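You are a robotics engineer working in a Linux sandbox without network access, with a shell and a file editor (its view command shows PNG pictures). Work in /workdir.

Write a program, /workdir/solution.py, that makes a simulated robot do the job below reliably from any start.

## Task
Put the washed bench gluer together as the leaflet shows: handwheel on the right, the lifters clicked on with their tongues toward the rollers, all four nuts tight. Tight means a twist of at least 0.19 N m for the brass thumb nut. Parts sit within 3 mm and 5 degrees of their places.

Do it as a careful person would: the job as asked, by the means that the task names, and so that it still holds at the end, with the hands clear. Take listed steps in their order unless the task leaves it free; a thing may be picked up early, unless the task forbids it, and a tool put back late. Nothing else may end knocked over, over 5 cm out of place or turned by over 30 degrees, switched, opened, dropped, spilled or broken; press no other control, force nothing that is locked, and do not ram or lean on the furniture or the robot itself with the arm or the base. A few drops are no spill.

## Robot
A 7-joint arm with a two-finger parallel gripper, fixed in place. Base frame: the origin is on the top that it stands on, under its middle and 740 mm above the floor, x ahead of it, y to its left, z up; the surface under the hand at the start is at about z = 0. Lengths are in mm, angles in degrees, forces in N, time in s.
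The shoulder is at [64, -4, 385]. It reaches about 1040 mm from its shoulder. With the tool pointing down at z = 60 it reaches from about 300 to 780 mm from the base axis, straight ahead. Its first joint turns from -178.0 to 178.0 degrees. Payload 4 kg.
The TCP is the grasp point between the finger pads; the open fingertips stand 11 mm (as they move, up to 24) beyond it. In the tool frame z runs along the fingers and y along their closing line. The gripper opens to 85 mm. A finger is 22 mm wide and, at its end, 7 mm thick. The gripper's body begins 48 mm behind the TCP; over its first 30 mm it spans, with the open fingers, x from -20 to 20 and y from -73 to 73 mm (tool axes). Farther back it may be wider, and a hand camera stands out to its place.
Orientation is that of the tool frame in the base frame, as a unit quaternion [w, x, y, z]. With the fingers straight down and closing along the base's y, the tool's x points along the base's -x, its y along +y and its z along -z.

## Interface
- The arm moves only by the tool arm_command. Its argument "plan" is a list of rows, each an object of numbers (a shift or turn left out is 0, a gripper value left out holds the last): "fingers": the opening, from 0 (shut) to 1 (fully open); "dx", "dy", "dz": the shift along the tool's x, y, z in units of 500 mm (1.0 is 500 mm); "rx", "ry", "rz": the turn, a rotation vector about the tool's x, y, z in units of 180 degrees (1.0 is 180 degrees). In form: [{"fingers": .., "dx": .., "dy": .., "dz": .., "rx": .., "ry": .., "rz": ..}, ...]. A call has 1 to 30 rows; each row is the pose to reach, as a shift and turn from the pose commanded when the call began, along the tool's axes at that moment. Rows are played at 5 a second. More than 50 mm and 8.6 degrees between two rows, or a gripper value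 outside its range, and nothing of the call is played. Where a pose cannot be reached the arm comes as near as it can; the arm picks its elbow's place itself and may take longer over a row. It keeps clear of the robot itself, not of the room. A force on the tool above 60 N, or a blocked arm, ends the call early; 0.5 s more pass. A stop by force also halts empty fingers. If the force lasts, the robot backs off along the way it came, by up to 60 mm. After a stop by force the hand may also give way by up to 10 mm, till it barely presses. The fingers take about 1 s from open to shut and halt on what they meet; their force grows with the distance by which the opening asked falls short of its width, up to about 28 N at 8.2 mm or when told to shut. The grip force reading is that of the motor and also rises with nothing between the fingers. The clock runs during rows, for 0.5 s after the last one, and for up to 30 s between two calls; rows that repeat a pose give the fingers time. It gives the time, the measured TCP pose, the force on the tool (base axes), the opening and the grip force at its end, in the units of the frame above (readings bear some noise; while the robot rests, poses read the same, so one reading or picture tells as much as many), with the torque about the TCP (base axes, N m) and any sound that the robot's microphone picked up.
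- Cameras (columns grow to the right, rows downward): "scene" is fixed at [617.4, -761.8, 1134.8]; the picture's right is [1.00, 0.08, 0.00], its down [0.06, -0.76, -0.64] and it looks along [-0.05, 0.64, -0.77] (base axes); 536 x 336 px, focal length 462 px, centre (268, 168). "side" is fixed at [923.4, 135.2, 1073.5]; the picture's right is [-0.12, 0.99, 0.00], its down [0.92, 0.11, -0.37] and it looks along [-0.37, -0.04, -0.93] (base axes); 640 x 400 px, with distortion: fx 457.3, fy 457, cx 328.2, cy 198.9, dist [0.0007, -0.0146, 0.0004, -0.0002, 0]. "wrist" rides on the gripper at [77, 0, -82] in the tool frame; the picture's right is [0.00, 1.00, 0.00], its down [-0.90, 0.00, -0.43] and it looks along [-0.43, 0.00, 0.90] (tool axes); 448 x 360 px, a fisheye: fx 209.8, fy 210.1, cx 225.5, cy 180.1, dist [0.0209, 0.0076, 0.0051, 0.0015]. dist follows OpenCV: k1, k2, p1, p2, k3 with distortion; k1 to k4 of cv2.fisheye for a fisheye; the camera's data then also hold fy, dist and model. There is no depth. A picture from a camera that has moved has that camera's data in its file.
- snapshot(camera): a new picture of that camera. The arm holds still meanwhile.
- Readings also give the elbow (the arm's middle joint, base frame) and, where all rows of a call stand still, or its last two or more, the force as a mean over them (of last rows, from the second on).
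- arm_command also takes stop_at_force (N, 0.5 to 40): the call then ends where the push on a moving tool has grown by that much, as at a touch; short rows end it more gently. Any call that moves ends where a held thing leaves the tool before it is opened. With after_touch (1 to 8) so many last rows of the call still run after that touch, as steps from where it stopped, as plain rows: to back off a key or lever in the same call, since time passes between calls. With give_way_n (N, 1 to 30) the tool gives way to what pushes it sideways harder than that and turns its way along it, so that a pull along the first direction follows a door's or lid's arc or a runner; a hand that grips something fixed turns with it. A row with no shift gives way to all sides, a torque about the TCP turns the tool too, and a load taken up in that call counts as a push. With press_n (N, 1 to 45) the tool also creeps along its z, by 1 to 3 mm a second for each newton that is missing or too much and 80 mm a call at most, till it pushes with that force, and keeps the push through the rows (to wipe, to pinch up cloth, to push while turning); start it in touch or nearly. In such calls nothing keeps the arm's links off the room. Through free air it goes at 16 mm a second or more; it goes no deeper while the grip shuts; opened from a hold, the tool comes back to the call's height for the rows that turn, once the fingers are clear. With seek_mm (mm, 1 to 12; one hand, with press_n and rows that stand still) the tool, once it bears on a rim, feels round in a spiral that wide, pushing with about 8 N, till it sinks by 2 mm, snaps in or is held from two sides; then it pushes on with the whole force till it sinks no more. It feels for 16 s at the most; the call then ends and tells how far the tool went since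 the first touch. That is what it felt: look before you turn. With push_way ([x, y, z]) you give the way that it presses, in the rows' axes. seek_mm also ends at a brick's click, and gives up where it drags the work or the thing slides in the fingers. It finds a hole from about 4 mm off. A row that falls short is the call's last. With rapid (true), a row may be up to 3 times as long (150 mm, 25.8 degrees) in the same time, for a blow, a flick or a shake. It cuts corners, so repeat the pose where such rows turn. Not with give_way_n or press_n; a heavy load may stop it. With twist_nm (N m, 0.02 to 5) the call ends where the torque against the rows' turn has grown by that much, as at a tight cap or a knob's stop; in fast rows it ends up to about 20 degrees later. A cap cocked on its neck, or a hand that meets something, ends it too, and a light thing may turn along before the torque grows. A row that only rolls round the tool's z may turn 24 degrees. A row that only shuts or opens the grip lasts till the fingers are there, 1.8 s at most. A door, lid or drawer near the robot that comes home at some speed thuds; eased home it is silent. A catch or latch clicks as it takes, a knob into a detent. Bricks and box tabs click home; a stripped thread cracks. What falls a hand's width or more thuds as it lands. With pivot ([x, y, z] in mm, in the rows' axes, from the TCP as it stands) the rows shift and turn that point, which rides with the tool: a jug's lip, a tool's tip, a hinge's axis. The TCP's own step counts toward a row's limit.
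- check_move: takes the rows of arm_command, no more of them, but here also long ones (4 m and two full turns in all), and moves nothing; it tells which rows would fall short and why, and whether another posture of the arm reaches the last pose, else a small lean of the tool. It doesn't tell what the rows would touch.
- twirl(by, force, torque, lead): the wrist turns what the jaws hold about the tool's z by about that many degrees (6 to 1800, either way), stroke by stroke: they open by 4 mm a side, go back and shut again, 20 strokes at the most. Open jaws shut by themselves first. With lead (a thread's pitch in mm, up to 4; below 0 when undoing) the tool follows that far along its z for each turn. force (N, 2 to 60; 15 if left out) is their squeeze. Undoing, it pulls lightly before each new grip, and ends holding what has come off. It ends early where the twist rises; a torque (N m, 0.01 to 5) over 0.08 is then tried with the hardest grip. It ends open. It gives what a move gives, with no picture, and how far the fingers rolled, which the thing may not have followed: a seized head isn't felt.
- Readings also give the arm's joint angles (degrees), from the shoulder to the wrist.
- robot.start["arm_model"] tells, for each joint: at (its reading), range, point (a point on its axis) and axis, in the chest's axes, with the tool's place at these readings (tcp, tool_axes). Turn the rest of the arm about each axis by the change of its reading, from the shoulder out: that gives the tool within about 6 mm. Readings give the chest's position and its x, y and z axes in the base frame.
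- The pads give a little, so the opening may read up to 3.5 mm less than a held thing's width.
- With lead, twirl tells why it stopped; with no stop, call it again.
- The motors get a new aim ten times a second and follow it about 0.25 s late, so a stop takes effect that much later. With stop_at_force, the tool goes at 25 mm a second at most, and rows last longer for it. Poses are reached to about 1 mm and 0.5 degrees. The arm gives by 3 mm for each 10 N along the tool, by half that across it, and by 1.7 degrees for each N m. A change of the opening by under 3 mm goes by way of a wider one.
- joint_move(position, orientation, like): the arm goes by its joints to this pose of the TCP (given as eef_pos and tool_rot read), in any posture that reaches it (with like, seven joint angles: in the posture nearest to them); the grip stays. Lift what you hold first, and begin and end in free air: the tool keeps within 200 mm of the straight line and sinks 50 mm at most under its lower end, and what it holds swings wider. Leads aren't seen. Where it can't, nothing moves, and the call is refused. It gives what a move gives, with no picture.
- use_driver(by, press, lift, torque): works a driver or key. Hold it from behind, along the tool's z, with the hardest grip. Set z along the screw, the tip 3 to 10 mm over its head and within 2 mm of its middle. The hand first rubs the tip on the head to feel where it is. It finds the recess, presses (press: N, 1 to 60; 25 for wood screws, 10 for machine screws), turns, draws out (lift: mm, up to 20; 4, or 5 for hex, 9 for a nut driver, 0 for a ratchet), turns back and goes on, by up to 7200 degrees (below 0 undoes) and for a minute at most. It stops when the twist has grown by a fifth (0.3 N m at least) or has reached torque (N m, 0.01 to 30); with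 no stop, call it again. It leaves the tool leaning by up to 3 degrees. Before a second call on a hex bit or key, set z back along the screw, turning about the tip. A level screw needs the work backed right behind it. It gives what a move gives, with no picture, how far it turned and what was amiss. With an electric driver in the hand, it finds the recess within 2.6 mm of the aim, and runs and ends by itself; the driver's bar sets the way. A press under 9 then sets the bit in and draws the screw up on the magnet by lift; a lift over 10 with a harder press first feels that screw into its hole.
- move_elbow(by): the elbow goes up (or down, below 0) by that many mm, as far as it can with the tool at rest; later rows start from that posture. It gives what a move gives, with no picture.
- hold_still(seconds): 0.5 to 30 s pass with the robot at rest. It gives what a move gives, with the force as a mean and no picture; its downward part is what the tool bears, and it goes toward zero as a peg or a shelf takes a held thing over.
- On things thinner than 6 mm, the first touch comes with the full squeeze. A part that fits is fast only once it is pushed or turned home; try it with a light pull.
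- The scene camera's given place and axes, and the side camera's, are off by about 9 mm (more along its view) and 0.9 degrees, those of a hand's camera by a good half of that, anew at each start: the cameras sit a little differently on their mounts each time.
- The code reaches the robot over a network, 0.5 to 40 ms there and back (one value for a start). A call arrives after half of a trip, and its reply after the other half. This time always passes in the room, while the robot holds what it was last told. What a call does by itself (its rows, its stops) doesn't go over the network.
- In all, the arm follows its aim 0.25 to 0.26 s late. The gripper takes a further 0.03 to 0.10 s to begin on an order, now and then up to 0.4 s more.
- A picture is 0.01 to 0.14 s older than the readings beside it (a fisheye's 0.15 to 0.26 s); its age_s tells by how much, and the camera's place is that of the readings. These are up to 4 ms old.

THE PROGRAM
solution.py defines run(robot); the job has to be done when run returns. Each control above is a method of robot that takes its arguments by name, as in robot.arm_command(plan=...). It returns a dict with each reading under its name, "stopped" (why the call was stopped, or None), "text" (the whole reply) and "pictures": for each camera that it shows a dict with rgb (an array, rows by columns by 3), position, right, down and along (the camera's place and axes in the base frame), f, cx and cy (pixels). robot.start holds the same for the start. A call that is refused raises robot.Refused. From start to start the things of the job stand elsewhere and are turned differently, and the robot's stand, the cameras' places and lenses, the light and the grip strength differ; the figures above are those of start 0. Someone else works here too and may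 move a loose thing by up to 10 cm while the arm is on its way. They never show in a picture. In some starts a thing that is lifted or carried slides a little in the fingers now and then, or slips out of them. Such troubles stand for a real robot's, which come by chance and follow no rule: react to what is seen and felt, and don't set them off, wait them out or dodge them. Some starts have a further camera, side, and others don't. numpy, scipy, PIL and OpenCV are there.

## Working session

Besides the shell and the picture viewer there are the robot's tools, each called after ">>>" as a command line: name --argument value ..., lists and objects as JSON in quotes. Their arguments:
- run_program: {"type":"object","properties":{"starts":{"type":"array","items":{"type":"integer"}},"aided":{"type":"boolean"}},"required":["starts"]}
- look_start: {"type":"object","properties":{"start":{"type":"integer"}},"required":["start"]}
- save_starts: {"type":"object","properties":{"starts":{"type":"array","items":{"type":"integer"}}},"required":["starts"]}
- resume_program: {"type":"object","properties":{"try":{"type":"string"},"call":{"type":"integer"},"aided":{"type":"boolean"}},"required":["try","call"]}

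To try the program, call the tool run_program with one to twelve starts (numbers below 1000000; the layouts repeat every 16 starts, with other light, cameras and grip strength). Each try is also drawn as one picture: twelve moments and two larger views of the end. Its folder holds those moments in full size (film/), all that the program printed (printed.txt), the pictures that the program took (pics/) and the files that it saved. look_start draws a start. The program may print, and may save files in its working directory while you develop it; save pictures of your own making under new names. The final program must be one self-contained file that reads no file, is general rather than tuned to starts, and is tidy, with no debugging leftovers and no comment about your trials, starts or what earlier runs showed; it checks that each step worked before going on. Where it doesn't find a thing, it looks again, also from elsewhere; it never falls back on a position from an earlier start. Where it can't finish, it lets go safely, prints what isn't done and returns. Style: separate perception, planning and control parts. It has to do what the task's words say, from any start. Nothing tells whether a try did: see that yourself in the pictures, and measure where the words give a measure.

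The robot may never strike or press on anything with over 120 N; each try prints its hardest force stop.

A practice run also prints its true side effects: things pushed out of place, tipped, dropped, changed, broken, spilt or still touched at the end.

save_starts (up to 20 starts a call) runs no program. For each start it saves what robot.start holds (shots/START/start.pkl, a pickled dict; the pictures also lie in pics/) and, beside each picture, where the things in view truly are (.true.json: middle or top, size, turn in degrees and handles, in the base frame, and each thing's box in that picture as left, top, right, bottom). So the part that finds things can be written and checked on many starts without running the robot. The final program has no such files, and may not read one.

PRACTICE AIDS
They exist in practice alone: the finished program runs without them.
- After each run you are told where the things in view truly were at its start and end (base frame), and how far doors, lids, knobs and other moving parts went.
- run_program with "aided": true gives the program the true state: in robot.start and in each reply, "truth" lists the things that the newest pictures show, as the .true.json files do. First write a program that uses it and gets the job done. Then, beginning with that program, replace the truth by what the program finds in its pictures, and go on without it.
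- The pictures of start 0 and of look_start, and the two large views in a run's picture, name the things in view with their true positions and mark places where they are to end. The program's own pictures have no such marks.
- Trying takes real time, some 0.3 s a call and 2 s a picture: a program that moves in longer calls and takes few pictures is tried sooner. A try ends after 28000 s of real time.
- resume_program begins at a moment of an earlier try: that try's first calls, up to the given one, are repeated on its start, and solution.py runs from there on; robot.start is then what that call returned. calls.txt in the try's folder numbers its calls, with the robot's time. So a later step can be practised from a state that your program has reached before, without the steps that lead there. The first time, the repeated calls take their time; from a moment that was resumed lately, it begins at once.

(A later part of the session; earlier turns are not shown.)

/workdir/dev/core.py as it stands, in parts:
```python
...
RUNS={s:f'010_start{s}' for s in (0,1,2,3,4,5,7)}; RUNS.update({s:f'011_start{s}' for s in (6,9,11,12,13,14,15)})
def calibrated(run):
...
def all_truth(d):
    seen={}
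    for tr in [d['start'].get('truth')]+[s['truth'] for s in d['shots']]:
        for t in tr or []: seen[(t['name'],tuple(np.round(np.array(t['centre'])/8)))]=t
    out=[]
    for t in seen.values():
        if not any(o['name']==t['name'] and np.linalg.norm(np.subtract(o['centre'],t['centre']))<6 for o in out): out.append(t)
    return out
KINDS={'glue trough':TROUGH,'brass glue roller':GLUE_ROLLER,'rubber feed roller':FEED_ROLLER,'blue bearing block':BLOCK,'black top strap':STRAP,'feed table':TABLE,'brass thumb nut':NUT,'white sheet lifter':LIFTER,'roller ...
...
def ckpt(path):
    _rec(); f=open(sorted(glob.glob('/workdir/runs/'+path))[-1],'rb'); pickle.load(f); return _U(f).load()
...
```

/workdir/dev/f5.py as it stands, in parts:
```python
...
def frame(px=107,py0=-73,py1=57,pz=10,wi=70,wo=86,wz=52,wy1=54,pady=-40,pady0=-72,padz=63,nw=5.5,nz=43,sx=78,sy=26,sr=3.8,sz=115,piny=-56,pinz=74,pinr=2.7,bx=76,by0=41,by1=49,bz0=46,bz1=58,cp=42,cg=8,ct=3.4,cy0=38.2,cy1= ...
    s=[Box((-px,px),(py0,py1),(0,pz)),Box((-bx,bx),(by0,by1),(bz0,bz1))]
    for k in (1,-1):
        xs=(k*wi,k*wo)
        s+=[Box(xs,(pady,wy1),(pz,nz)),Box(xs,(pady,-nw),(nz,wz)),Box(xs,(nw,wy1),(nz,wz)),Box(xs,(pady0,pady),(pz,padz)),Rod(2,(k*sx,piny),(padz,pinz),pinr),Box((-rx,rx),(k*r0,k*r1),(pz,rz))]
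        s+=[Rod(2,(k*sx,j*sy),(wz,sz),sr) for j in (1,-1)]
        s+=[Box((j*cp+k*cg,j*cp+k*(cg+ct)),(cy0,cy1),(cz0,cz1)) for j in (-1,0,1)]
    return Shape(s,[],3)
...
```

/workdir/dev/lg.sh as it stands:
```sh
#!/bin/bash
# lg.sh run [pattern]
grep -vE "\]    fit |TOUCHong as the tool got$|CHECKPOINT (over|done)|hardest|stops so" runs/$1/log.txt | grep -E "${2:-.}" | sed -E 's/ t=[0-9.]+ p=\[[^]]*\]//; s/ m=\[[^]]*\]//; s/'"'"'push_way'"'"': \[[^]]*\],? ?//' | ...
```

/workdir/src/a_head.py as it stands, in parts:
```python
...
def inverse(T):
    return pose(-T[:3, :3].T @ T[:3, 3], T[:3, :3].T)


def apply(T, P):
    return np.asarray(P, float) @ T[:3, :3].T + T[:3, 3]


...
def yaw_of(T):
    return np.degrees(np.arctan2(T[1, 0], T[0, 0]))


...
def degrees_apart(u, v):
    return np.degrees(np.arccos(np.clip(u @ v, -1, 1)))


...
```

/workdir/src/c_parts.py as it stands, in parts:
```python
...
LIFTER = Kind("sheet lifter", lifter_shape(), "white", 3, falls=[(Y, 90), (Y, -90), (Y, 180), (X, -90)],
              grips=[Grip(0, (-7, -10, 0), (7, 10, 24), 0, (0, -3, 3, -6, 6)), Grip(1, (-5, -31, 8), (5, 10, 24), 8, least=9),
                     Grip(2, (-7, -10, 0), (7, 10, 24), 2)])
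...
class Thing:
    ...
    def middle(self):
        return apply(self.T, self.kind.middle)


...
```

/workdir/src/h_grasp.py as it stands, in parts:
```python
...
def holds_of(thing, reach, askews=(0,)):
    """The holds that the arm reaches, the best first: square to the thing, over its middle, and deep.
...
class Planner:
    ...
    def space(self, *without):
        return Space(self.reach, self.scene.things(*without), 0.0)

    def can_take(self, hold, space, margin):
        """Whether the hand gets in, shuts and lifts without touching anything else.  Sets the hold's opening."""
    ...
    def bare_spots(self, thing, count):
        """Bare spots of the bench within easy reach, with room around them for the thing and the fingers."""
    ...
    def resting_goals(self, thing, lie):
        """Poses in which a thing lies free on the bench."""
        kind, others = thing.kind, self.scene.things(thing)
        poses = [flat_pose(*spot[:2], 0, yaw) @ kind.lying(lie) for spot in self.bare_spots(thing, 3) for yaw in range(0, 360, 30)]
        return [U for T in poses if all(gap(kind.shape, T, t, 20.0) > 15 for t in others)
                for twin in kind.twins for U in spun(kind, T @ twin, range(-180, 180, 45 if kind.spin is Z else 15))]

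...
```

>>> run_program --starts '[3,2,6,14]'

```text
start 3: the program ran to its end; ended at 1129 s after 614 calls; force stops 0; side effects: none; picture: runs/025_start3/film.png
truly, at the start (base frame, mm): glue trough middle [702.0, -228.0, 14.0], turned 142.0 degrees; brass glue roller middle [655.0, -328.0, 25.0], turned 55.0 degrees; rubber feed roller middle [618.0, -390.0, 24.0], turned 55.0 degrees; blue bearing block middle [374.0, -191.0, 17.0], turned 65.0 degrees; black top strap middle [293.0, -47.0, 6.0], turned 162.0 degrees; blue bearing block middle [382.0, 45.0, 17.0], turned 149.0 degrees; black top strap middle [181.0, 201.0, 6.0], turned -73.0 degrees; feed table middle [327.0, 205.0, 10.0], turned -31.0 degrees; brass thumb nut middle [490.0, -10.0, 6.0], turned -52.0 degrees; brass thumb nut middle [465.0, 50.0, 6.0], turned -75.0 degrees; brass thumb nut middle [413.0, 153.0, 6.0], turned 138.0 degrees; brass thumb nut middle [248.0, 120.0, 6.0], turned -97.0 degrees; white sheet lifter middle [614.0, -25.0, 12.0], turned -129.0 degrees; white sheet lifter middle [591.0, -86.0, 12.0], turned -147.0 degrees; white sheet lifter middle [540.0, 34.0, 12.0], turned -5.0 degrees; leaflet middle [310.0, -388.0, 133.0], turned 147.0 degrees
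truly, at the end (base frame, mm): glue trough middle [443.0, -145.0, 24.0], turned 135.0 degrees; brass glue roller middle [438.0, -141.0, 48.0], turned 45.0 degrees; rubber feed roller middle [443.0, -145.0, 81.0], turned 45.0 degrees; blue bearing block middle [386.0, -90.0, 69.0], turned -45.0 degrees; black top strap middle [498.0, -200.0, 92.0], turned -44.0 degrees; blue bearing block middle [498.0, -200.0, 69.0], turned 135.0 degrees; black top strap middle [388.0, -90.0, 92.0], turned -45.0 degrees; feed table middle [474.0, -113.0, 73.0], turned 135.0 degrees; brass thumb nut middle [479.0, -218.0, 104.0], turned 168.0 degrees; brass thumb nut middle [465.0, 50.0, 6.0], turned -75.0 degrees; brass thumb nut middle [413.0, 153.0, 6.0], turned 138.0 degrees; brass thumb nut middle [248.0, 120.0, 6.0], turned -97.0 degrees; white sheet lifter middle [447.0, -199.0, 60.0], turned 135.0 degrees; white sheet lifter middle [418.0, -169.0, 60.0], turned 135.0 degrees; white sheet lifter middle [388.0, -139.0, 60.0], turned 135.0 degrees; leaflet middle [310.0, -388.0, 133.0], turned 147.0 degrees
ok real 916 calls 614

start 2: the program ran to its end; ended at 841 s after 570 calls; force stops 0; side effects: none; picture: runs/025_start2/film.png
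truly, at the start (base frame, mm): glue trough middle [625.0, 415.0, 14.0], turned 178.0 degrees; brass glue roller middle [674.0, 276.0, 25.0], turned 99.0 degrees; rubber feed roller middle [691.0, 206.0, 24.0], turned 99.0 degrees; blue bearing block middle [405.0, 221.0, 17.0], turned -134.0 degrees; black top strap middle [-34.0, 415.0, 6.0], turned 67.0 degrees; blue bearing block middle [15.0, 510.0, 17.0], turned 65.0 degrees; black top strap middle [170.0, 491.0, 6.0], turned 107.0 degrees; feed table middle [149.0, 298.0, 22.0], turned -173.0 degrees; brass thumb nut middle [261.0, 459.0, 6.0], turned -72.0 degrees; brass thumb nut middle [265.0, 518.0, 6.0], turned 176.0 degrees; brass thumb nut middle [148.0, 379.0, 6.0], turned 146.0 degrees; brass thumb nut middle [72.0, 383.0, 6.0], turned -56.0 degrees; white sheet lifter middle [482.0, 445.0, 12.0], turned 159.0 degrees; white sheet lifter middle [411.0, 460.0, 12.0], turned 22.0 degrees; white sheet lifter middle [254.0, 381.0, 12.0], turned 28.0 degrees; leaflet middle [417.0, 30.0, 133.0], turned -171.0 degrees
truly, at the end (base frame, mm): glue trough middle [414.0, 310.0, 24.0], turned 0.0 degrees; brass glue roller middle [410.0, 310.0, 48.0], turned 90.0 degrees; rubber feed roller middle [415.0, 310.0, 81.0], turned 90.0 degrees; blue bearing block middle [493.0, 309.0, 69.0], turned 179.0 degrees; black top strap middle [-78.0, 299.0, 8.0], turned -96.0 degrees; blue bearing block middle [337.0, 310.0, 69.0], turned -180.0 degrees; black top strap middle [493.0, 310.0, 92.0], turned -1.0 degrees; feed table middle [414.0, 355.0, 73.0], turned -180.0 degrees; brass thumb nut middle [261.0, 459.0, 6.0], turned -72.0 degrees; brass thumb nut middle [265.0, 518.0, 6.0], turned 176.0 degrees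; brass thumb nut middle [148.0, 379.0, 6.0], turned 146.0 degrees; brass thumb nut middle [72.0, 383.0, 6.0], turned -56.0 degrees; white sheet lifter middle [415.0, 276.0, 60.0], turned -180.0 degrees; white sheet lifter middle [457.0, 275.0, 60.0], turned -179.0 degrees; white sheet lifter middle [373.0, 276.0, 60.0], turned -180.0 degrees; roller rest middle [685.0, 242.0, 14.0], turned -170.0 degrees
Trouble('the fingers cannot get at the top strap') real 750 calls 570

start 6: the program ran to its end; ended at 339 s after 233 calls; force stops 0; side effects: none; picture: runs/025_start6/film.png
truly, at the start (base frame, mm): glue trough middle [598.0, 403.0, 14.0], turned 126.0 degrees; brass glue roller middle [643.0, 288.0, 25.0], turned 89.0 degrees; rubber feed roller middle [647.0, 216.0, 24.0], turned 89.0 degrees; blue bearing block middle [-2.0, 386.0, 17.0], turned 135.0 degrees; black top strap middle [369.0, 201.0, 6.0], turned 105.0 degrees; blue bearing block middle [422.0, 489.0, 17.0], turned -93.0 degrees; black top strap middle [241.0, 500.0, 6.0], turned -112.0 degrees; feed table middle [140.0, 366.0, 10.0], turned -128.0 degrees; brass thumb nut middle [347.0, 481.0, 6.0], turned 149.0 degrees; brass thumb nut middle [184.0, 347.0, 6.0], turned -118.0 degrees; brass thumb nut middle [111.0, 394.0, 6.0], turned -39.0 degrees; brass thumb nut middle [44.0, 493.0, 6.0], turned -150.0 degrees; white sheet lifter middle [487.0, 422.0, 12.0], turned 139.0 degrees; white sheet lifter middle [413.0, 427.0, 12.0], turned -138.0 degrees; white sheet lifter middle [260.0, 368.0, 12.0], turned -56.0 degrees; leaflet middle [463.0, 48.0, 133.0], turned 173.0 degrees
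truly, at the end (base frame, mm): glue trough middle [414.0, 310.0, 24.0], turned 1.0 degrees; brass glue roller middle [409.0, 310.0, 48.0], turned 90.0 degrees; rubber feed roller middle [647.0, 215.0, 24.0], turned 89.0 degrees; blue bearing block middle [-2.0, 386.0, 17.0], turned 135.0 degrees; black top strap middle [369.0, 201.0, 6.0], turned 105.0 degrees; blue bearing block middle [422.0, 489.0, 17.0], turned -93.0 degrees; black top strap middle [241.0, 500.0, 6.0], turned -112.0 degrees; feed table middle [140.0, 366.0, 10.0], turned -128.0 degrees; brass thumb nut middle [347.0, 481.0, 6.0], turned 149.0 degrees; brass thumb nut middle [184.0, 347.0, 6.0], turned -118.0 degrees; brass thumb nut middle [111.0, 394.0, 6.0], turned -39.0 degrees; brass thumb nut middle [44.0, 493.0, 6.0], turned -150.0 degrees; white sheet lifter middle [496.0, 213.0, 12.0], turned -24.0 degrees; white sheet lifter middle [415.0, 276.0, 60.0], turned -180.0 degrees; white sheet lifter middle [457.0, 276.0, 60.0], turned -180.0 degrees; leaflet middle [463.0, 48.0, 133.0], turned 173.0 degrees
Trouble('the fingers cannot get at the sheet lifter') real 301 calls 233

start 14: the program ran to its end; ended at 859 s after 582 calls; force stops 0; side effects: none; picture: runs/025_start14/film.png
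truly, at the start (base frame, mm): glue trough middle [499.0, -739.0, 14.0], turned 80.0 degrees; brass glue roller middle [291.0, -685.0, 25.0], turned 21.0 degrees; rubber feed roller middle [226.0, -717.0, 24.0], turned 21.0 degrees; blue bearing block middle [409.0, -73.0, 17.0], turned -139.0 degrees; black top strap middle [302.0, 35.0, 6.0], turned 154.0 degrees; blue bearing block middle [383.0, -266.0, 17.0], turned -94.0 degrees; black top strap middle [444.0, 53.0, 6.0], turned -29.0 degrees; feed table middle [263.0, -155.0, 22.0], turned 72.0 degrees; brass thumb nut middle [353.0, -189.0, 6.0], turned -110.0 degrees; brass thumb nut middle [486.0, -291.0, 6.0], turned -159.0 degrees; brass thumb nut middle [412.0, -208.0, 6.0], turned 143.0 degrees; brass thumb nut middle [507.0, -181.0, 6.0], turned 16.0 degrees; white sheet lifter middle [397.0, -615.0, 12.0], turned -145.0 degrees; white sheet lifter middle [465.0, -459.0, 12.0], turned -115.0 degrees; white sheet lifter middle [516.0, -377.0, 12.0], turned 130.0 degrees; feed table rest middle [264.0, -155.0, 6.0], turned 72.0 degrees
truly, at the end (base frame, mm): glue trough middle [309.0, -415.0, 24.0], turned 90.0 degrees; brass glue roller middle [310.0, -411.0, 48.0], turned 0.0 degrees; rubber feed roller middle [310.0, -415.0, 82.0], turned -3.0 degrees; blue bearing block middle [309.0, -338.0, 69.0], turned 90.0 degrees; black top strap middle [310.0, -494.0, 94.0], turned 90.0 degrees; blue bearing block middle [310.0, -493.0, 71.0], turned -90.0 degrees; black top strap middle [444.0, 53.0, 6.0], turned -29.0 degrees; feed table middle [354.0, -414.0, 73.0], turned 90.0 degrees; brass thumb nut middle [353.0, -189.0, 6.0], turned -110.0 degrees; brass thumb nut middle [486.0, -291.0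, 6.0], turned -159.0 degrees; brass thumb nut middle [412.0, -208.0, 6.0], turned 143.0 degrees; brass thumb nut middle [507.0, -181.0, 6.0], turned 16.0 degrees; white sheet lifter middle [275.0, -373.0, 60.0], turned 90.0 degrees; white sheet lifter middle [275.0, -415.0, 60.0], turned 90.0 degrees; white sheet lifter middle [275.0, -457.0, 60.0], turned 90.0 degrees; green gift drawer middle [195.0, 343.0, 28.0], turned 88.0 degrees
Trouble('the top strap cannot be made out') real 742 calls 582
```

```bash
cd /workdir; echo == 2; dev/lg.sh 025_start2 | grep -v "elbow" | tail -42; echo == 6;  dev/lg.sh 025_start6 | grep -v elbow | tail -22
```

```text
== 2
[455] hover bearing block [338.23 445.4   16.99] moved 0.21 0.06 score 0.88
[461] grip 15.9 15.8 off [-0.5  -0.39  0.18] force 30.7
[464] held 0.89 w 15.9 force [ 0.1 -0.5 -0.2]
[468] held 0.89 w 15.9 force [-0.4 -0.2  0. ]
[474] down [-0.38  0.2  -0.06] []
[480] confirm 0.73 at goal 0.7 rise 1.08 0.62
[485] hover feed roller [690.75 205.45  23.8 ] moved 1.47 0.07 score 0.85
[491] grip 24.1 24.0 off [-0.6   0.26  1.07] force 30.5
[494] held 0.79 w 24.1 force [-0.6 -0.5 -1.2]
[498] held 0.79 w 24.1 force [ 0.2 -0.1 -1.4]
[503] down [-0.   -1.06 -0.54] []
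[509] confirm 0.76 at goal 0.53 rise 2.26 0.72
[515] hover top strap [170.06 490.78   5.73] moved 1.38 0.05 score 0.95
[519] grip 70.0 69.8 off [ 0.29  0.68 -0.39] force 30.7
[522] held 0.87 w 70.0 force [ 0.3 -0.6 -1.4]
[527] held 0.68 w 70.0 force [ 0.   0.3 -1.2]
[532] down [ 0.44 -1.58 27.83] []
   [533] arm_comm 3 {'press_n': 9.0, 'seek_mm': 3.0} f=[6.7, 1.8, 6.8] w=70.0 q7=-32 the tool went since the first touch: [-0.8, -0.7, -1.9]
[533] seek [ 2.24  0.4  -3.89]
[539] confirm 0.77 at goal 0.79 rise 0.44 1.6
[544] hover top strap [-33.83 415.23   5.82] moved 2.14 0.97 score 0.83
[549] hover top strap [-34.32 415.49   5.81] moved 0.55 0.67 score 0.89
[553] grip 16.0 15.8 off [-0.11  0.73  0.25] force 31.5
[556] held 0.93 w 16.0 force [ 0.  -0.3 -0.6]
   [558] arm_comm 7 {} f=[-0.2, -0.1, 0.5] w=0.0 q7=-58 stopped in row 7: the held thing left the tool; the commanded pose is now the measured one
[558] TROUBLE the arm stopped on its way: stopped in row 7: the held thing left the tool; the commanded pose is now the measured one
[570] TROUBLE the fingers cannot get at the top strap
[570] TROUBLE the fingers cannot get at the top strap
[570] TROUBLE the fingers cannot get at the top strap
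[570] TROUBLE the fingers cannot get at the top strap
Traceback (most recent call last):
  File "solution.py", line 1918, in run
    try: end = main(r) or end
               ~~~~^^^
  File "solution.py", line 1935, in run
    job.fit(seat)
    ~~~~~~~^^^^^^
  File "solution.py", line 1823, in fit
    goal = self.fetch(seat)
  File "solution.py", line 1743, in fetch
    raise Trouble(f"the fingers cannot get at the {(cover or thing).kind.name}")
<run_path>.Trouble: the fingers cannot get at the top strap
== 6
[221] held 0.79 w 14.3 force [ 0.5 -1.5  0.1]
[225] down [-0.05 -0.24 10.78] []
   [226] arm_comm 3 {'press_n': 9.0, 'seek_mm': 3.0} f=[-0.7, 0.7, 0.4] w=14.3 q7=-107 the tool went since the first touch: [0.0, -3.0, -10.2] | heard: snap | stopped in row 3: it sank and bears again, or is he
[226] seek [-0.06  1.77  0.73]
[232] confirm 0.89 at goal 0.87 rise 0.03 0.77
[233] TROUBLE the fingers cannot get at the sheet lifter
[233] TROUBLE the fingers cannot get at the sheet lifter
[233] TROUBLE the fingers cannot get at the sheet lifter
[233] TROUBLE the fingers cannot get at the sheet lifter
[233] TROUBLE the fingers cannot get at the sheet lifter
Traceback (most recent call last):
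  File "solution.py", line 1918, in run
    try: end = main(r) or end
               ~~~~^^^
  File "solution.py", line 1935, in run
    job.fit(seat)
    ~~~~~~~^^^^^^
  File "solution.py", line 1823, in fit
    goal = self.fetch(seat)
  File "solution.py", line 1743, in fetch
    raise Trouble(f"the fingers cannot get at the {(cover or thing).kind.name}")
<run_path>.Trouble: the fingers cannot get at the sheet lifter
```

```bash
cd /workdir; echo == 14; dev/lg.sh 025_start14 | grep -v "elbow" | tail -62; cat dev/m.py
```

```text
== 14
[376] held 0.75 w 23.9 force [-0.4  0.4 -1.6]
[381] down [0.21 0.54 2.23] []
[387] confirm 0.84 at goal 0.57 rise 1.38 0.5
[392] hover top strap [301.82  34.6    5.88] moved 0.1 0.24 score 0.87
[398] grip 16.0 15.8 off [-0.31 -0.84  0.24] force 38.6
[401] held 0.87 w 16.0 force [-0.2  0.1  0.5]
[406] put down at 0.31 [-0.1 -0.1  1. ]
[414] hover top strap [ 188.88 -445.54    5.94] moved 1.0 0.22 score 0.92
[419] grip 69.8 69.8 off [0.12 0.55 0.9 ] force 36.7
[422] held 0.91 w 69.8 force [ 0.   0.1 -1.7]
[427] held 0.78 w 69.8 force [-0.5  0.2  0.1]
[432] down [-1.17 -0.38  2.94] []
   [433] arm_comm 3 {'press_n': 9.0, 'seek_mm': 3.0} f=[0.3, -1.0, 0.9] w=69.8 q7=-35 the tool went since the first touch: [-1.6, 0.6, 0.2] | stopped in row 3: it sank and bears again, or is held from two sides
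[433] seek [-0.85  0.66  3.15]
[438] held 0.77 w 69.8 force [ 1.1 -0.6 -1.6]
[443] down [0.06 0.96 2.74] []
   [444] arm_comm 3 {'press_n': 9.0, 'seek_mm': 3.0} f=[-0.8, 0.9, 0.7] w=69.8 q7=-34 the tool went since the first touch: [1.5, -1.2, -0.1] | stopped in row 3: it sank and bears again, or is held from two side
[444] seek [-0.72 -0.46  3.13]
[449] held 0.76 w 69.8 force [-0.7 -0.1 -0.2]
[454] down [ 0.29 -0.72  2.84] []
   [455] arm_comm 3 {'press_n': 9.0, 'seek_mm': 3.0} f=[0.1, 0.8, 0.2] w=69.8 q7=-32 the tool went since the first touch: [-1.5, -1.1, -0.1] | stopped in row 3: it sank and bears again, or is held from two side
[455] seek [-0.56  0.98  2.93]
[456] TROUBLE the top strap will not go onto its seat
[462] put down at 1.59 [-0.6 -0.2  0.3]
[473] hover top strap [ 190.04 -446.63    5.9 ] moved 0.13 0.07 score 0.86
[477] grip 70.2 69.8 off [0.67 0.27 0.04] force 37.6
[480] held 0.94 w 70.2 force [-0.1 -0.7 -0.5]
[484] held 0.76 w 70.2 force [ 1.  -0.2 -0.9]
[489] down [-0.08 -0.48  1.79] []
[495] confirm 0.8 at goal 0.77 rise 0.74 1.95
[501] hover top strap [235.88 139.01  11.23] moved 16.38 3.53 score 0.67
[507] hover top strap [241.53 138.58  11.23] moved 5.66 0.29 score 0.58
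[513] hover top strap [242.22 137.78   5.71] moved 5.63 3.94 score 0.72
[517] hover top strap [241.95 139.13  12.9 ] moved 7.41 3.44 score 0.68
[517] TROUBLE the top strap cannot be made out
[521] hover top strap [241.9  137.43  12.86] moved 1.71 0.4 score 0.53
[526] grip 0.0 15.8 off [ 0.24 -0.26  0.48] force 30.4
[533] TROUBLE the fingers missed the top strap
[537] TROUBLE the top strap is no longer where it was
[555] hover top strap [157.23 145.19  10.4 ] moved 1.47 0.1 score 0.79
[560] grip 0.1 11.9 off [0.45 0.05 0.11] force 28.3
[566] TROUBLE the fingers missed the top strap
[570] hover top strap [159.55 145.42  19.47] moved 7.3 1.95 score 0.76
[574] hover top strap [164.14 144.77  27.37] moved 8.96 2.29 score 0.71
[578] hover top strap [161.82 143.61  34.63] moved 7.64 1.69 score 0.81
[582] hover top strap [187.95 140.76  49.33] moved 30.02 2.25 score 0.79
[582] TROUBLE the top strap cannot be made out
Traceback (most recent call last):
  File "solution.py", line 1918, in run
    try: end = main(r) or end
               ~~~~^^^
  File "solution.py", line 1935, in run
    job.fit(seat)
    ~~~~~~~^^^^^^
  File "solution.py", line 1823, in fit
    goal = self.fetch(seat)
  File "solution.py", line 1741, in fetch
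    hold, goal = self.hand.approach(cover or thing, self.planner.to_bench)
                 ~~~~~~~~~~~~~~~~~~^^^^^^^^^^^^^^^^^^^^^^^^^^^^^^^^^^^^^^^
  File "solution.py", line 1612, in approach
    raise Trouble(f"the {thing.kind.name} cannot be made out")
<run_path>.Trouble: the top strap cannot be made out
import sys,glob,cv2,numpy as np
fs=[f for a in sys.argv[2:] for f in sorted(glob.glob('/workdir/runs/'+a))]
c=int(sys.argv[1]); ims=[cv2.imread(f) for f in fs]; h,w=ims[0].shape[:2]; k=min(1,1400/c/w); ims=[cv2.resize(i,(int(w*k),int(h*k)),interpolation=cv2.INTER_AREA) for i in ims]
while len(ims)%c: ims.append(ims[0]*0)
cv2.imwrite('/workdir/v/a.png',np.vstack([np.hstack(ims[i:i+c]) for i in range(0,len(ims),c)]))
```

View /workdir/runs/025_start14/film.png

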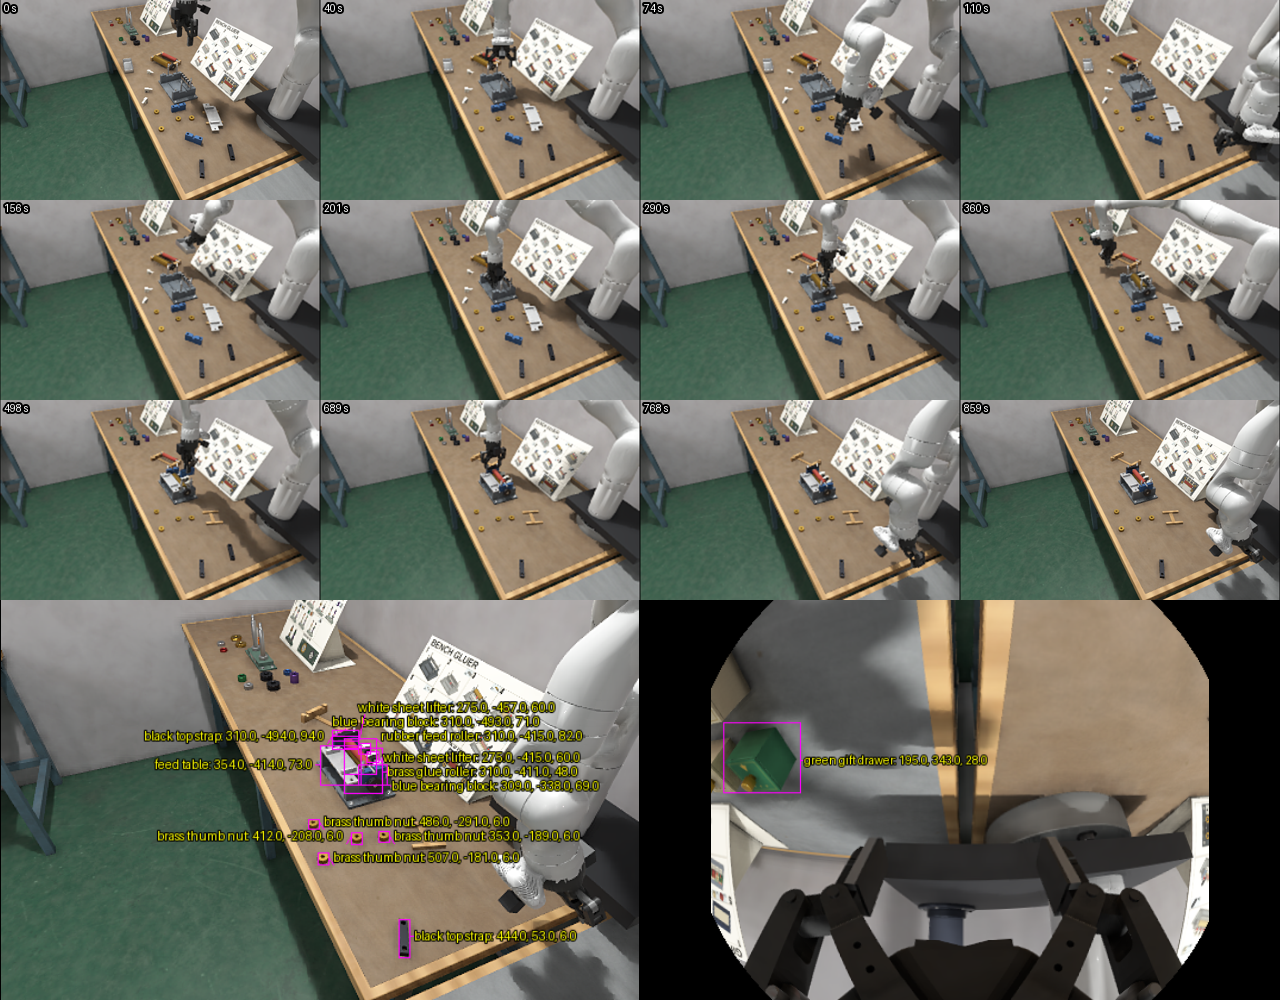

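```bash
cd /workdir; dev/lg.sh 025_start14 | grep -v "elbow" | head -n -62 | tail -32; grep -E "trough', " runs/025_start14/log.txt | cut -c1-600
```

```text
   [230] arm_comm 3 {'press_n': 9.0, 'seek_mm': 3.0} f=[0.5, 0.6, 1.3] w=14.0 q7=-100 the tool went since the first touch: [-1.5, 0.5, -9.7] | heard: snap | stopped in row 3: it sank and bears again, or is held
[230] seek [ 0.16 -0.03  0.23]
[236] confirm 0.9 at goal 0.86 rise 0.54 0.57
[241] hover sheet lifter [ 396.88 -615.02   12.14] moved 0.55 0.15 score 0.88
[247] grip 14.3 14.0 off [0.54 0.58 0.1 ] force 37.6
[250] held 0.31 w 14.3 force [-0.3  0.  -0.5]
[255] held 0.8 w 14.3 force [ 0.4  0.1 -0.3]
[260] down [ 0.   -0.17  0.4 ] ['snap']
[266] confirm 0.89 at goal 0.87 rise 1.04 0.26
[272] hover feed table [ 262.1  -154.85   20.91] moved 0.31 0.13 score 0.81
[278] grip 8.0 6.5 off [0.91 0.41 0.28] force 37.7
[281] held 0.77 w 8.0 force [-0.6 -0.1 -0.2]
[286] held 0.8 w 8.0 force [-0.1 -0.1 -1.5]
[291] down [ 0.53  0.47 -0.25] []
[297] confirm 0.8 at goal 0.72 rise 0.13 0.45
[302] hover bearing block [ 383.25 -265.94   16.86] moved 0.27 0.32 score 0.93
[308] grip 15.7 15.8 off [ 0.02 -0.74 -1.04] force 37.4
[311] held 0.94 w 15.7 force [0.  0.7 0.1]
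[315] held 0.85 w 15.7 force [ 1.  -0.9  0. ]
[320] down [ 1.14 -1.04 63.61] []
   [321] arm_comm 3 {'press_n': 9.0, 'seek_mm': 3.0} f=[-1.0, 0.2, 0.1] w=15.7 q7=65 the tool went since the first touch: [-0.5, -1.8, -61.9] | stopped in row 3: it sank and bears again, or is held from two sid
[321] seek [ 0.11 -0.19  1.52]
[327] confirm 0.73 at goal 0.5 rise 1.38 2.2
[332] hover bearing block [409.06 -72.58  16.91] moved 0.82 0.33 score 0.93
[337] grip 15.8 15.8 off [ 0.2   0.13 -0.05] force 38.0
[340] held 0.94 w 15.8 force [ 0.1 -0.8 -0.2]
[345] held 0.9 w 15.8 force [ 0.1 -0.3 -0.8]
[351] down [ 0.3   0.27 -0.14] []
[357] confirm 0.8 at goal 0.77 rise -0.32 0.94
[363] hover feed roller [ 226.2  -716.75   23.93] moved 1.23 0.19 score 0.84
[369] grip 23.9 24.0 off [-0.13  0.45  0.17] force 37.4
[372] held 0.82 w 23.9 force [ 0.   0.3 -1.4]
[94] [('leaflet', 0.62), ('table', 0.76), ('roller', 0.74), ('roller', 0.7), ('trough', 0.9), ('rest', 0.86), ('block', 0.95), ('block', 0.89), ('lifter', 0.9), ('lifter', 0.86), ('lifter', 0.81), ('nut', 0.94), ('nut', 0.93), ('nut', 0.92), ('nut', 0.88), ('strap', 0.58)]
```

```bash
cd /workdir/dev; ls ../runs/025_start6/c_* ../runs/025_start2/c_* | tail -8; dev=1; ./../dev/lg.sh 2>/dev/null; cd ..; dev/lg.sh 025_start6 'hover|put|TROU|way' | head -20; cd dev; cat > t14.py <<'EOF'
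from core import *
job,_=ckpt('025_start6/c_*done3.pkl'); pl=job.planner; sc=job.scene; F=inverse(sc.frame.T)
for t in sc.loose: print(t.kind.name,t.middle.round(),apply(F,t.middle).round(),round(yaw_of(t.T)),round(t.score,2), round(degrees_apart(t.T[:3,2],Z)))
for th in [t for t in sc.loose if t.kind is LIFTER]:
    H=holds_of(th,pl.reach); sp=pl.space(th)
    print(len(H),sum(pl.can_take(h,sp,1.2) for h in H[:200]))
    print('spots',[apply(F,p).round() for p in pl.bare_spots(th,6)])
    print(len(pl.resting_goals(th,LIFTER.lies[0])))
EOF
python t14.py
cat > t15.py <<'EOF'
from core import *
lo=[];
for s in sorted(RUNS):
    d,V,F,m,o=calibrated(RUNS[s]); P=np.array([apply(inverse(F.T),t['centre']) for t in all_truth(d) if t['name'] in KINDS and t['name']!='leaflet'])
    O=[(t['name'][:14],*apply(inverse(F.T),t['centre'])[:2].round().astype(int).tolist()) for t in all_truth(d) if t['name'] not in KINDS and abs(apply(inverse(F.T),t['centre'])[0])<800]
    print(s,P.min(0)[:2].round(),P.max(0)[:2].round(),O[:4])
EOF
python t15.py
```

```text
../runs/025_start6/c_0089_over0.pkl
../runs/025_start6/c_0101_done0.pkl
../runs/025_start6/c_0119_over1.pkl
../runs/025_start6/c_0130_done1.pkl
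../runs/025_start6/c_0147_over2.pkl
../runs/025_start6/c_0159_done2.pkl
../runs/025_start6/c_0222_over3.pkl
../runs/025_start6/c_0233_done3.pkl
[75] hover glue trough [597.97 401.95  15.85] moved 1.32 0.4 score 0.78
[105] hover glue roller [648.57 287.61  26.96] moved 0.66 0.16 score 0.88
[134] hover sheet lifter [412.72 426.25  14.15] moved 1.44 0.04 score 0.88
   [152] arm_comm 3 {'press_n': 9.0, 'seek_mm': 3.0} f=[-1.1, 0.0, 0.7] w=14.4 q7=-99 the tool went since the first touch: [-0.3, -2.1, -9.8] | heard: snap | stopped in row 3: it sank and bears again, or is hel
[165] hover sheet lifter [486.51 421.4   14.2 ] moved 1.43 0.16 score 0.9
[179] put down at 1.91 [-0.4 -0.2  0.5]
[188] hover sheet lifter [506.29 201.13  12.03] moved 0.25 0.62 score 0.9
[197] TROUBLE the arm stopped on its way: stopped in row 14: the held thing left the tool; the commanded pose is now the measured one
[207] hover sheet lifter [259.39 367.46  14.16] moved 0.98 0.55 score 0.91
   [226] arm_comm 3 {'press_n': 9.0, 'seek_mm': 3.0} f=[-0.7, 0.7, 0.4] w=14.3 q7=-107 the tool went since the first touch: [0.0, -3.0, -10.2] | heard: snap | stopped in row 3: it sank and bears again, or is he
[233] TROUBLE the fingers cannot get at the sheet lifter
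[233] TROUBLE the fingers cannot get at the sheet lifter
[233] TROUBLE the fingers cannot get at the sheet lifter
[233] TROUBLE the fingers cannot get at the sheet lifter
[233] TROUBLE the fingers cannot get at the sheet lifter
feed table [141. 364.  11.] [274. -57.   9.] -127 0.83 0
feed roller [647. 215.  26.] [-231.   97.   24.] 180 0.88 0
roller rest [648. 254.  16.] [-232.   58.   14.] 180 0.83 0
feed table rest [161. 224.   8.] [255.  83.   6.] -180 0.87 0
bearing block [421. 487.  19.] [  -7. -178.   17.] -92 0.96 0
sheet lifter [266. 110.  14.] [150. 198.  12.] -10 0.64 0
thumb nut [111. 392.   8.] [303. -85.   6.] -180 0.9 0
thumb nut [346. 481.   8.] [  68. -172.    6.] -180 0.88 0
thumb nut [ 45. 489.   8.] [ 369. -183.    6.] -180 0.82 0
thumb nut [184. 346.   8.] [231. -38.   6.] -180 0.75 0
top strap [242. 498.  12.] [ 171. -190.    9.] -112 0.9 2
top strap [370. 199.   8.] [ 46. 110.   6.] -74 0.92 0
top strap [766. 590.   8.] [-354. -277.    6.] -91 0.61 0
bearing block [ -3. 384.  19.] [417. -78.  17.] -45 0.91 0
348 0
spots [array([-90., 120.,   0.]), array([ 150., -120.,    0.]), array([165.,   0.,   0.]), array([  90., -120.,    0.]), array([-30., 105.,   0.]), array([165.,  75.,   0.])]
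35
0 [-378. -206.] [441.  92.] []
1 [-311. -165.] [437.  89.] []
2 [-277. -208.] [448. 104.] []
3 [-297. -206.] [429.  85.] []
4 [-291. -231.] [339. 117.] []
5 [-370. -193.] [451.  96.] []
6 [-233. -191.] [416. 109.] []
7 [-303. -211.] [400. 112.] []
9 [-293. -216.] [439. 141.] []
11 [-295. -205.] [403. 109.] []
12 [-304. -205.] [345.  85.] [('red gift drawe', 758, -66), ('cream gift dra', 758, 24)]
13 [-300. -182.] [440. 103.] []
14 [-325. -206.] [468.  85.] []
15 [-352. -185.] [456.  85.] [('black groove r', -620, -38)]
```

```bash
cd /workdir; grep -E "^ *\[(18[89]|19[0-9]|20[0-7])\]" runs/025_start6/log.txt | cut -c1-260; grep -E "^ *\[(55[3-9]|56[0-9])\]" runs/025_start2/log.txt | cut -c1-260;  ls runs/025_start6/s_0{19,20}*; sed -n 185,208p runs/025_start6/calls.txt | cut -c1-150
```

```text
[188] hover sheet lifter [506.29 201.13  12.03] moved 0.25 0.62 score 0.9
[192] grip 14.1 14.0 off [-0.17 -0.26  0.61] force 29.2
[195]    fit 0.85 [ 0.92 -0.    0.  ] -0.0
[195]    fit 0.89 [ 1.29  0.   -0.44] -0.9
[195] held 0.85 w 14.1 force [-0.5  0.7 -0.6]
   [197] arm_comm 18 {} t=284.9 p=[491.8, 230.5, 175.7] f=[0.6, -0.3, 0.1] m=[0.01, -0.01, 0.02] w=0.0 q7=20 heard: thud | stopped in row 14: the held thing left the tool; the commanded pose is now the measured one
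[197] TROUBLE the arm stopped on its way: stopped in row 14: the held thing left the tool; the commanded pose is now the measured one
[201] elbow 9 9 miss 0.62 off 3.25 room [138.52 153.48 161.11]
[205] elbow 21 21 miss 6.5 off 41.73 room [186.74  72.12 187.73]
[207] hover sheet lifter [259.39 367.46  14.16] moved 0.98 0.55 score 0.91
[553] grip 16.0 15.8 off [-0.11  0.73  0.25] force 31.5
[556]    fit 0.93 [ 0.24 -0.    0.  ] -0.0
[556]    fit 0.91 [-1.31 -0.    2.24] -1.08
[556] held 0.93 w 16.0 force [ 0.  -0.3 -0.6]
   [558] arm_comm 7 {} t=824.4 p=[-30.5, 414.8, 140.2] f=[-0.2, -0.1, 0.5] m=[-0.05, 0.03, 0.0] w=0.0 q7=-58 stopped in row 7: the held thing left the tool; the commanded pose is now the measured one
[558] TROUBLE the arm stopped on its way: stopped in row 7: the held thing left the tool; the commanded pose is now the measured one
[562] elbow 3 32 miss 1.82 off 26.83 room [177.11  14.75 183.57]
[564] elbow 3 29 miss 5.28 off 32.7 room [186.48  27.66 175.71]
[566] elbow 3 26 miss 0.71 off 40.82 room [194.09  37.78 169.89]
[568] elbow 23 23 miss 20.01 off 23.43 room [193.   150.99  77.06]
runs/025_start6/s_0195.pkl
runs/025_start6/s_0203.pkl
runs/025_start6/s_0207.pkl
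185 268.4 s arm_command
186 270.6 s move_elbow
187 271.7 s hold_still
188 271.7 s snapshot
189 273.3 s arm_command
190 275.8 s arm_command
191 277.1 s arm_command
192 278.7 s arm_command
193 280.4 s arm_command
194 281.5 s hold_still
195 281.5 s snapshot
196 281.7 s check_move
197 284.9 s arm_command
198 285.9 s hold_still
199 287.1 s arm_command
200 287.3 s check_move
201 289.9 s arm_command
202 291.0 s hold_still
203 291.0 s snapshot
204 291.3 s check_move
205 294.2 s arm_command
206 295.3 s hold_still
207 295.4 s snapshot
208 297.0 s arm_command
```

```bash
cd /workdir; cat src/d_percep.py; grep -E "trough', " runs/025_start6/log.txt runs/025_start2/log.txt | cut -c1-500
```

```text
# ================================================================== perception

CAMERA_MOUNT = pose((77, 0, -82), turn_about(Y, -25.55) @ turn_about(Z, 90))


def tones(rgb):
    """Each pixel's warmth, greenness and lightness, as logarithms: light and colour cast only shift them."""
    log = np.log(rgb + 6)
    return np.stack([log[..., 0] - log[..., 2], log[..., 1] - (log[..., 0] + log[..., 2]) / 2, log[..., 1]], -1)


def bench_tone(rgb):
    """The tones of the bench: the warmest of the common browns among these pixels."""
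    found = tones(rgb.reshape(-1, 3))
    found = found[(np.abs(found[:, 1]) < 0.1) & (found[:, 2] > np.log(45))]
    counts, edges = np.histogram(found[:, 0], 70, (0.05, 0.75))
    counts = np.convolve(counts, np.hanning(11), "same")
    peaks = (counts >= np.roll(counts, 1)) & (counts >= np.roll(counts, -1)) & (counts >= 0.4 * counts.max())
    found = found[np.abs(found[:, 0] - edges[:-1][peaks][-1]) < 0.07]
    return np.r_[np.median(found[:, :2], 0), np.percentile(found[:, 2], 70)] if len(found) else np.array([0.3, 0, 4.9])


def paint_maps(rgb, bench):
    """How much each pixel looks like each paint, judged against the bench's tones."""
    warm, green, light = np.moveaxis(tones(cv2.GaussianBlur(rgb, (0, 0), 0.7)) - bench.astype(np.float32), -1, 0)
    blue = ramp(-warm, 0.5, 0.72) * ramp(green, 0.25, 0.15)
    grey = ramp(-warm, 0.09, 0.18) * ramp(-warm, 0.8, 0.6) * ramp(np.abs(green), 0.18, 0.1)
    glint = ramp(rgb[..., :2].min(2), 225, 245)
    return {"blue": blue, "grey": grey, "steel": grey,
            "bench": ramp(np.abs(warm), 0.2, 0.1) * ramp(np.abs(green), 0.1, 0.05),
            "black": grey * ramp(light, -0.3, -0.65),
            "white": grey * ramp(light, -0.65, -0.3),
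            "paper": grey * ramp(light, 0.05, 0.35),
            "brass": np.maximum(ramp(warm, 0.25, 0.45) * ramp(green, 0.02, 0.08), 0.6 * glint),
            "red": ramp(warm, 0.2, 0.4) * ramp(green, -0.08, -0.18),
            "wood": ramp(warm, 0.06, 0.16) * ramp(warm, 0.7, 0.5) * ramp(green, -0.08, -0.03)}


def sample(image, uv, how=cv2.INTER_LINEAR):
    uv = np.asarray(uv, np.float32)
    if uv.ndim == 2:
        return sample(image, uv[None], how)[0] if len(uv) else np.zeros((0,) + image.shape[2:])
    return cv2.remap(image, uv[..., 0], uv[..., 1], how)


class View:
    """A picture and its camera.  A picture from the hand also knows the tool's pose and opening."""

    def __init__(self, picture, opening=None, bench=None):
        self.rgb, self.bench = picture["rgb"].astype(np.float32), bench
        u, _, vt = np.linalg.svd(np.array([picture[k] for k in ("right", "down", "along")]).T)
        self.given = pose(picture["position"], u @ vt)
        self.focus = np.array([picture["f"], picture.get("fy", picture["f"])])
        self.centre = np.array([picture["cx"], picture["cy"]])
        self.fisheye = picture.get("model") == "fisheye"
        self.dist = np.array(picture.get("dist", np.zeros(5)), float)
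        self.opening = opening
        self.correct(np.eye(4), np.zeros(3), 7)

    def correct(self, mount, offset, margin=3):
        """Applies the mount's error (camera frame) and the readings' offset (base frame)."""
        self.pose = shifted(self.given, offset) @ mount
        self.eye = self.pose[:3, 3]
        self.tool = shifted(self.given, offset) @ inverse(CAMERA_MOUNT)
        self.clear = np.zeros(self.rgb.shape[:2], np.float32)
        self.clear[4:-4, 4:-4] = 1
        if self.fisheye:
            v, u = np.indices(self.clear.shape)
            self.clear[np.hypot(u - self.centre[0], v - self.centre[1]) > 1.07 * self.focus[0]] = 0
        if self.opening is not None:
            self.clear *= 1 - self.silhouette(hand_shape(self.opening).solids[:-2], self.tool, margin)

    def paints(self):
        maps = paint_maps(self.rgb, bench_tone(self.rgb) if self.bench is None else self.bench)
        return {paint: (255 * m).astype(np.uint8) for paint, m in maps.items()}

    def paint_at(self, paint, uv):
        return sample(self.paints[paint], uv) / 255

    def slopes(self):
        """The products xx, xy and yy of the colours' relative slopes."""
        soft = cv2.GaussianBlur(self.rgb, (0, 0), 0.8)
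        gx, gy = (cv2.Sobel(soft, -1, *d) / 8 / (soft.mean(2, keepdims=True) + 40) for d in ((1, 0), (0, 1)))
        return np.dstack([(gx * gx).mean(2), (gx * gy).mean(2), (gy * gy).mean(2)])

    def project(self, P, camera=None):
        camera = self.pose if camera is None else camera
        Q = (P - camera[:3, 3]) @ camera[:3, :3]
        k = self.dist
        if self.fisheye:
            r = np.hypot(Q[..., 0], Q[..., 1]) + 1e-9
            a = np.minimum(np.arctan2(r, Q[..., 2]), 1.45)
            scale = a * np.polyval([k[3], k[2], k[1], k[0], 1], a * a) / r
        else:
            depth = np.maximum(Q[..., 2], 1.0)
            scale = np.polyval([k[4], k[1], k[0], 1], np.minimum((Q[..., :2] ** 2).sum(-1) / depth ** 2, 1.0)) / depth
        return Q[..., :2] * scale[..., None] * self.focus + self.centre

    def silhouette(self, solids, T, margin):
        mask = np.zeros(self.rgb.shape[:2], np.uint8)
        for solid in solids:
            uv = np.clip(self.project(apply(T, solid.wire)), -3000, 3000)
            cv2.fillConvexPoly(mask, cv2.convexHull(uv.round().astype(np.int32)), 1)
        return cv2.dilate(mask, np.ones((2 * margin + 1,) * 2, np.uint8))

    def sees(self, P, blockers=()):
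        """Which points are in the picture and hidden neither by the hand nor by the given things."""
        seen = sample(self.clear, self.project(P)) > 0.99
        for thing in blockers:
            back = inverse(thing.T)
            eye, Q = apply(back, self.eye), apply(back, P)
            ray = unit(Q - eye)
            near = seen & (np.linalg.norm(eye - (ray @ eye)[:, None] * ray, axis=1) < thing.shape.radius + 1)
            if near.any():
                seen[near] = ~thing.shape.hides(eye, Q[near], -0.1)
        return seen


def visible_edges(shape, T, view, blockers):
    """The shape's edge points that the view shows, their directions, and a weight that is low where edges crowd."""
    eye = apply(inverse(T), view.eye)
    P, along = shape.edges(eye)
    keep = ~shape.hides(eye, P)
    keep[keep] = view.sees(apply(T, P[keep]), blockers)
    P, along = P[keep], along[keep]
    uv = view.project(apply(T, P))
    step = view.project(apply(T, P + 0.1 * along)) - uv
    t = unit(step)
    weight = np.minimum(np.linalg.norm(step, axis=1) * 10 * shape.step / 2.5, 1.0)
    i, j = cKDTree(uv).query_pairs(3.5, output_type="ndarray").T
    across = np.abs((uv[i] - uv[j])[:, 0] * t[i, 1] - (uv[i] - uv[j])[:, 1] * t[i, 0])
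    close = (across > 0.5) & (across < 2.2) & (np.abs((t[i] * t[j]).sum(1)) > 0.95)
    weight[np.union1d(i[close], j[close])] *= 0.2
    return P, along, weight


def measure_edges(view, W, along, reach):
    """Looks across each edge point for a step in colour: the picture's normal, the offset and the contrast."""
    uv = view.project(W)
    t = unit(view.project(W + 0.1 * along) - uv)
    n = np.c_[-t[:, 1], t[:, 0]]
    s = np.arange(-reach - 1.25, reach + 1.26, 0.25)
    lines = uv[:, None] + s[:, None] * n[:, None]
    profile = sum(sample(view.rgb, lines + k * t[:, None], cv2.INTER_CUBIC) for k in (-1, 0, 1)) / 3
    step, s = np.linalg.norm(profile[:, 6:] - profile[:, :-6], axis=2), s[3:-3]
    peak = (step[:, 1:-1] >= step[:, 2:]) & (step[:, 1:-1] > step[:, :-2])
    merit = np.where(peak, np.sqrt(step[:, 1:-1]) * np.exp(-(s[1:-1] / reach) ** 2), 0)
    rows, i = np.arange(len(W)), merit.argmax(1) + 1
    a, b, c = step[rows, i - 1], step[rows, i], step[rows, i + 1]
    offset = s[i] + np.clip(0.125 * (a - c) / np.minimum(a - 2 * b + c, -1e-6), -0.2, 0.2)
    contrast = np.where(merit.max(1) > 0, b / (np.linalg.norm(profile[rows, i + 3], axis=1) + 60), 0)
    return n, offset, contrast


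def slide_to_fit(shape, T, view, moves, blockers=()):
    """Of the poses that these moves (base frame) make of T, the one whose edges answer best to the picture."""
    P, along, weight = (a[::2] for a in visible_edges(shape, T, view, blockers))
    if len(P) < 5:
        return T
    poses = np.array(moves) @ T
    W = P @ poses[:, :3, :3].transpose(0, 2, 1) + poses[:, None, :3, 3]
    uv = view.project(W)
    tx, ty = np.moveaxis(unit(view.project(W + 0.1 * along @ poses[:, :3, :3].transpose(0, 2, 1)) - uv), -1, 0)
    xx, xy, yy = np.moveaxis(sample(view.slopes, uv), -1, 0)
    across = np.maximum(xx * ty * ty - 2 * xy * tx * ty + yy * tx * tx, 0)
    answer = ramp(np.sqrt(across) - np.sqrt(np.maximum(xx + yy - across, 0)), 0.005, 0.05) * sample(view.clear, uv)
    return poses[(answer @ weight).argmax()]


def level_shifts(span, step):
    steps = np.arange(-span, span + step / 2, step)
    return [pose((x, y, 0)) for x in steps for y in steps]


def fit_pose(shape, T, views, slack, blockers=(), reaches=(4, 3, 2, 1.5), axes=np.eye(3), pivot=None):
    """Moves the shape till its edges lie on those in the pictures.

    slack: how far it may be off along (mm) and about (degrees) the given axes.
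    """
    pivot = (shape.low + shape.high) / 2 if pivot is None else pivot
    prior, moved = 1 / np.maximum(np.r_[slack[:3], np.radians(slack[3:])], 1e-6) ** 2, np.zeros(6)
    for round_, reach in enumerate(reaches):
        if round_ % 2 == 0:
            edges = [visible_edges(shape, T, view, blockers) for view in views]
        centre, rows = apply(T, pivot), []
        for view, (P, along, weight) in zip(views, edges):
            if len(P) < 5:
                continue
            W = apply(T, P)
            n, offset, contrast = measure_edges(view, W, along @ T[:3, :3].T, reach)
            g = ((view.project(W + 0.01 * np.eye(3)[:, None]) - view.project(W)) * n).sum(2).T * 100
            rows.append(np.c_[g @ axes, np.cross(W - centre, g) @ axes, offset, weight * ramp(contrast, 0.03, 0.14)])
        if not rows:
            break
        rows = np.vstack(rows)
        J, offset, weight, x = rows[:, :6], rows[:, 6], rows[:, 7], np.zeros(6)
        for i in range(5):
            w = weight / (1 + ((offset - J @ x) / (reach * (0.25 if i else 1.0))) ** 2)
            x = np.linalg.solve(J.T @ (J * w[:, None]) + np.diag(prior), J.T @ (w * offset) - prior * moved)
        moved += x
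        T = pose(centre + axes @ x[:3], turn(axes @ x[3:])) @ pose(-centre) @ T
    return T


def evidence(shape, T, views, blockers=()):
    """The share of the shape's visible edges that the pictures show, the share of its skin in the right paint,
    and the share of it that the best view shows at all."""
    found = total = painted = skin = shown = 0.0
    for view in views:
        P, along, weight = visible_edges(shape, T, view, blockers)
        if len(P) < 5:
            continue
        play = np.clip(0.8 * view.focus[0] / np.linalg.norm(view.eye - apply(T, P.mean(0))), 1.0, 1.6)
        _, offset, contrast = measure_edges(view, apply(T, P), along @ T[:3, :3].T, 2.0 * play)
        found += (weight * ramp(contrast, 0.04, 0.1) * ramp(np.abs(offset) / play, 1.3, 0.6)).sum()
        total += weight.sum()
        eye = apply(inverse(T), view.eye)
        facing = (unit(eye - shape.skin) * shape.skin_normals).sum(1)
        front = np.flatnonzero(facing > 0.15)
        front = front[~shape.hides(eye, shape.skin[front])]
        seen = front[view.sees(apply(T, shape.skin[front]), blockers)]
        shown = max(shown, facing[seen].sum() / (facing[front].sum() + 1e-9))
        area = facing / ((shape.skin - eye) ** 2).sum(1)
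        for paint in set(shape.paint[seen]):
            i = seen[shape.paint[seen] == paint]
            painted += area[i] @ view.paint_at(paint, view.project(apply(T, shape.skin[i])))
            skin += area[i].sum()
    return found / (total + 3.0), painted / (skin + 1e-12), shown
runs/025_start6/log.txt:[68] [('leaflet', 0.62), ('table', 0.83), ('roller', 0.76), ('roller', 0.8), ('trough', 0.72), ('rest', 0.74), ('rest', 0.87), ('block', 0.83), ('lifter', 0.88), ('lifter', 0.83), ('lifter', 0.81), ('lifter', 0.64), ('nut', 0.9), ('nut', 0.88), ('nut', 0.82), ('nut', 0.78), ('strap', 0.88), ('strap', 0.82), ('strap', 0.61), ('block', 0.91)]
runs/025_start2/log.txt:[68] [('leaflet', 0.67), ('table', 0.78), ('roller', 0.73), ('roller', 0.74), ('trough', 0.67), ('rest', 0.69), ('block', 0.9), ('block', 0.61), ('lifter', 0.76), ('lifter', 0.67), ('lifter', 0.67), ('nut', 0.82), ('nut', 0.78), ('nut', 0.77), ('nut', 0.74), ('strap', 0.72), ('strap', 0.82), ('strap', 0.69)]
```

```bash
cd /workdir; python - <<'EOF'
import cv2,glob,numpy as np
ims=[]
for s in (2,6,3,0):
    f=glob.glob(f'shots/{s}/pics/*scene.png')[0]; ims.append(cv2.resize(cv2.imread(f),(640,400)))
cv2.imwrite('v/a.png',np.vstack([np.hstack(ims[:2]),np.hstack(ims[2:])]))
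EOF
```

```text
(no output)
```

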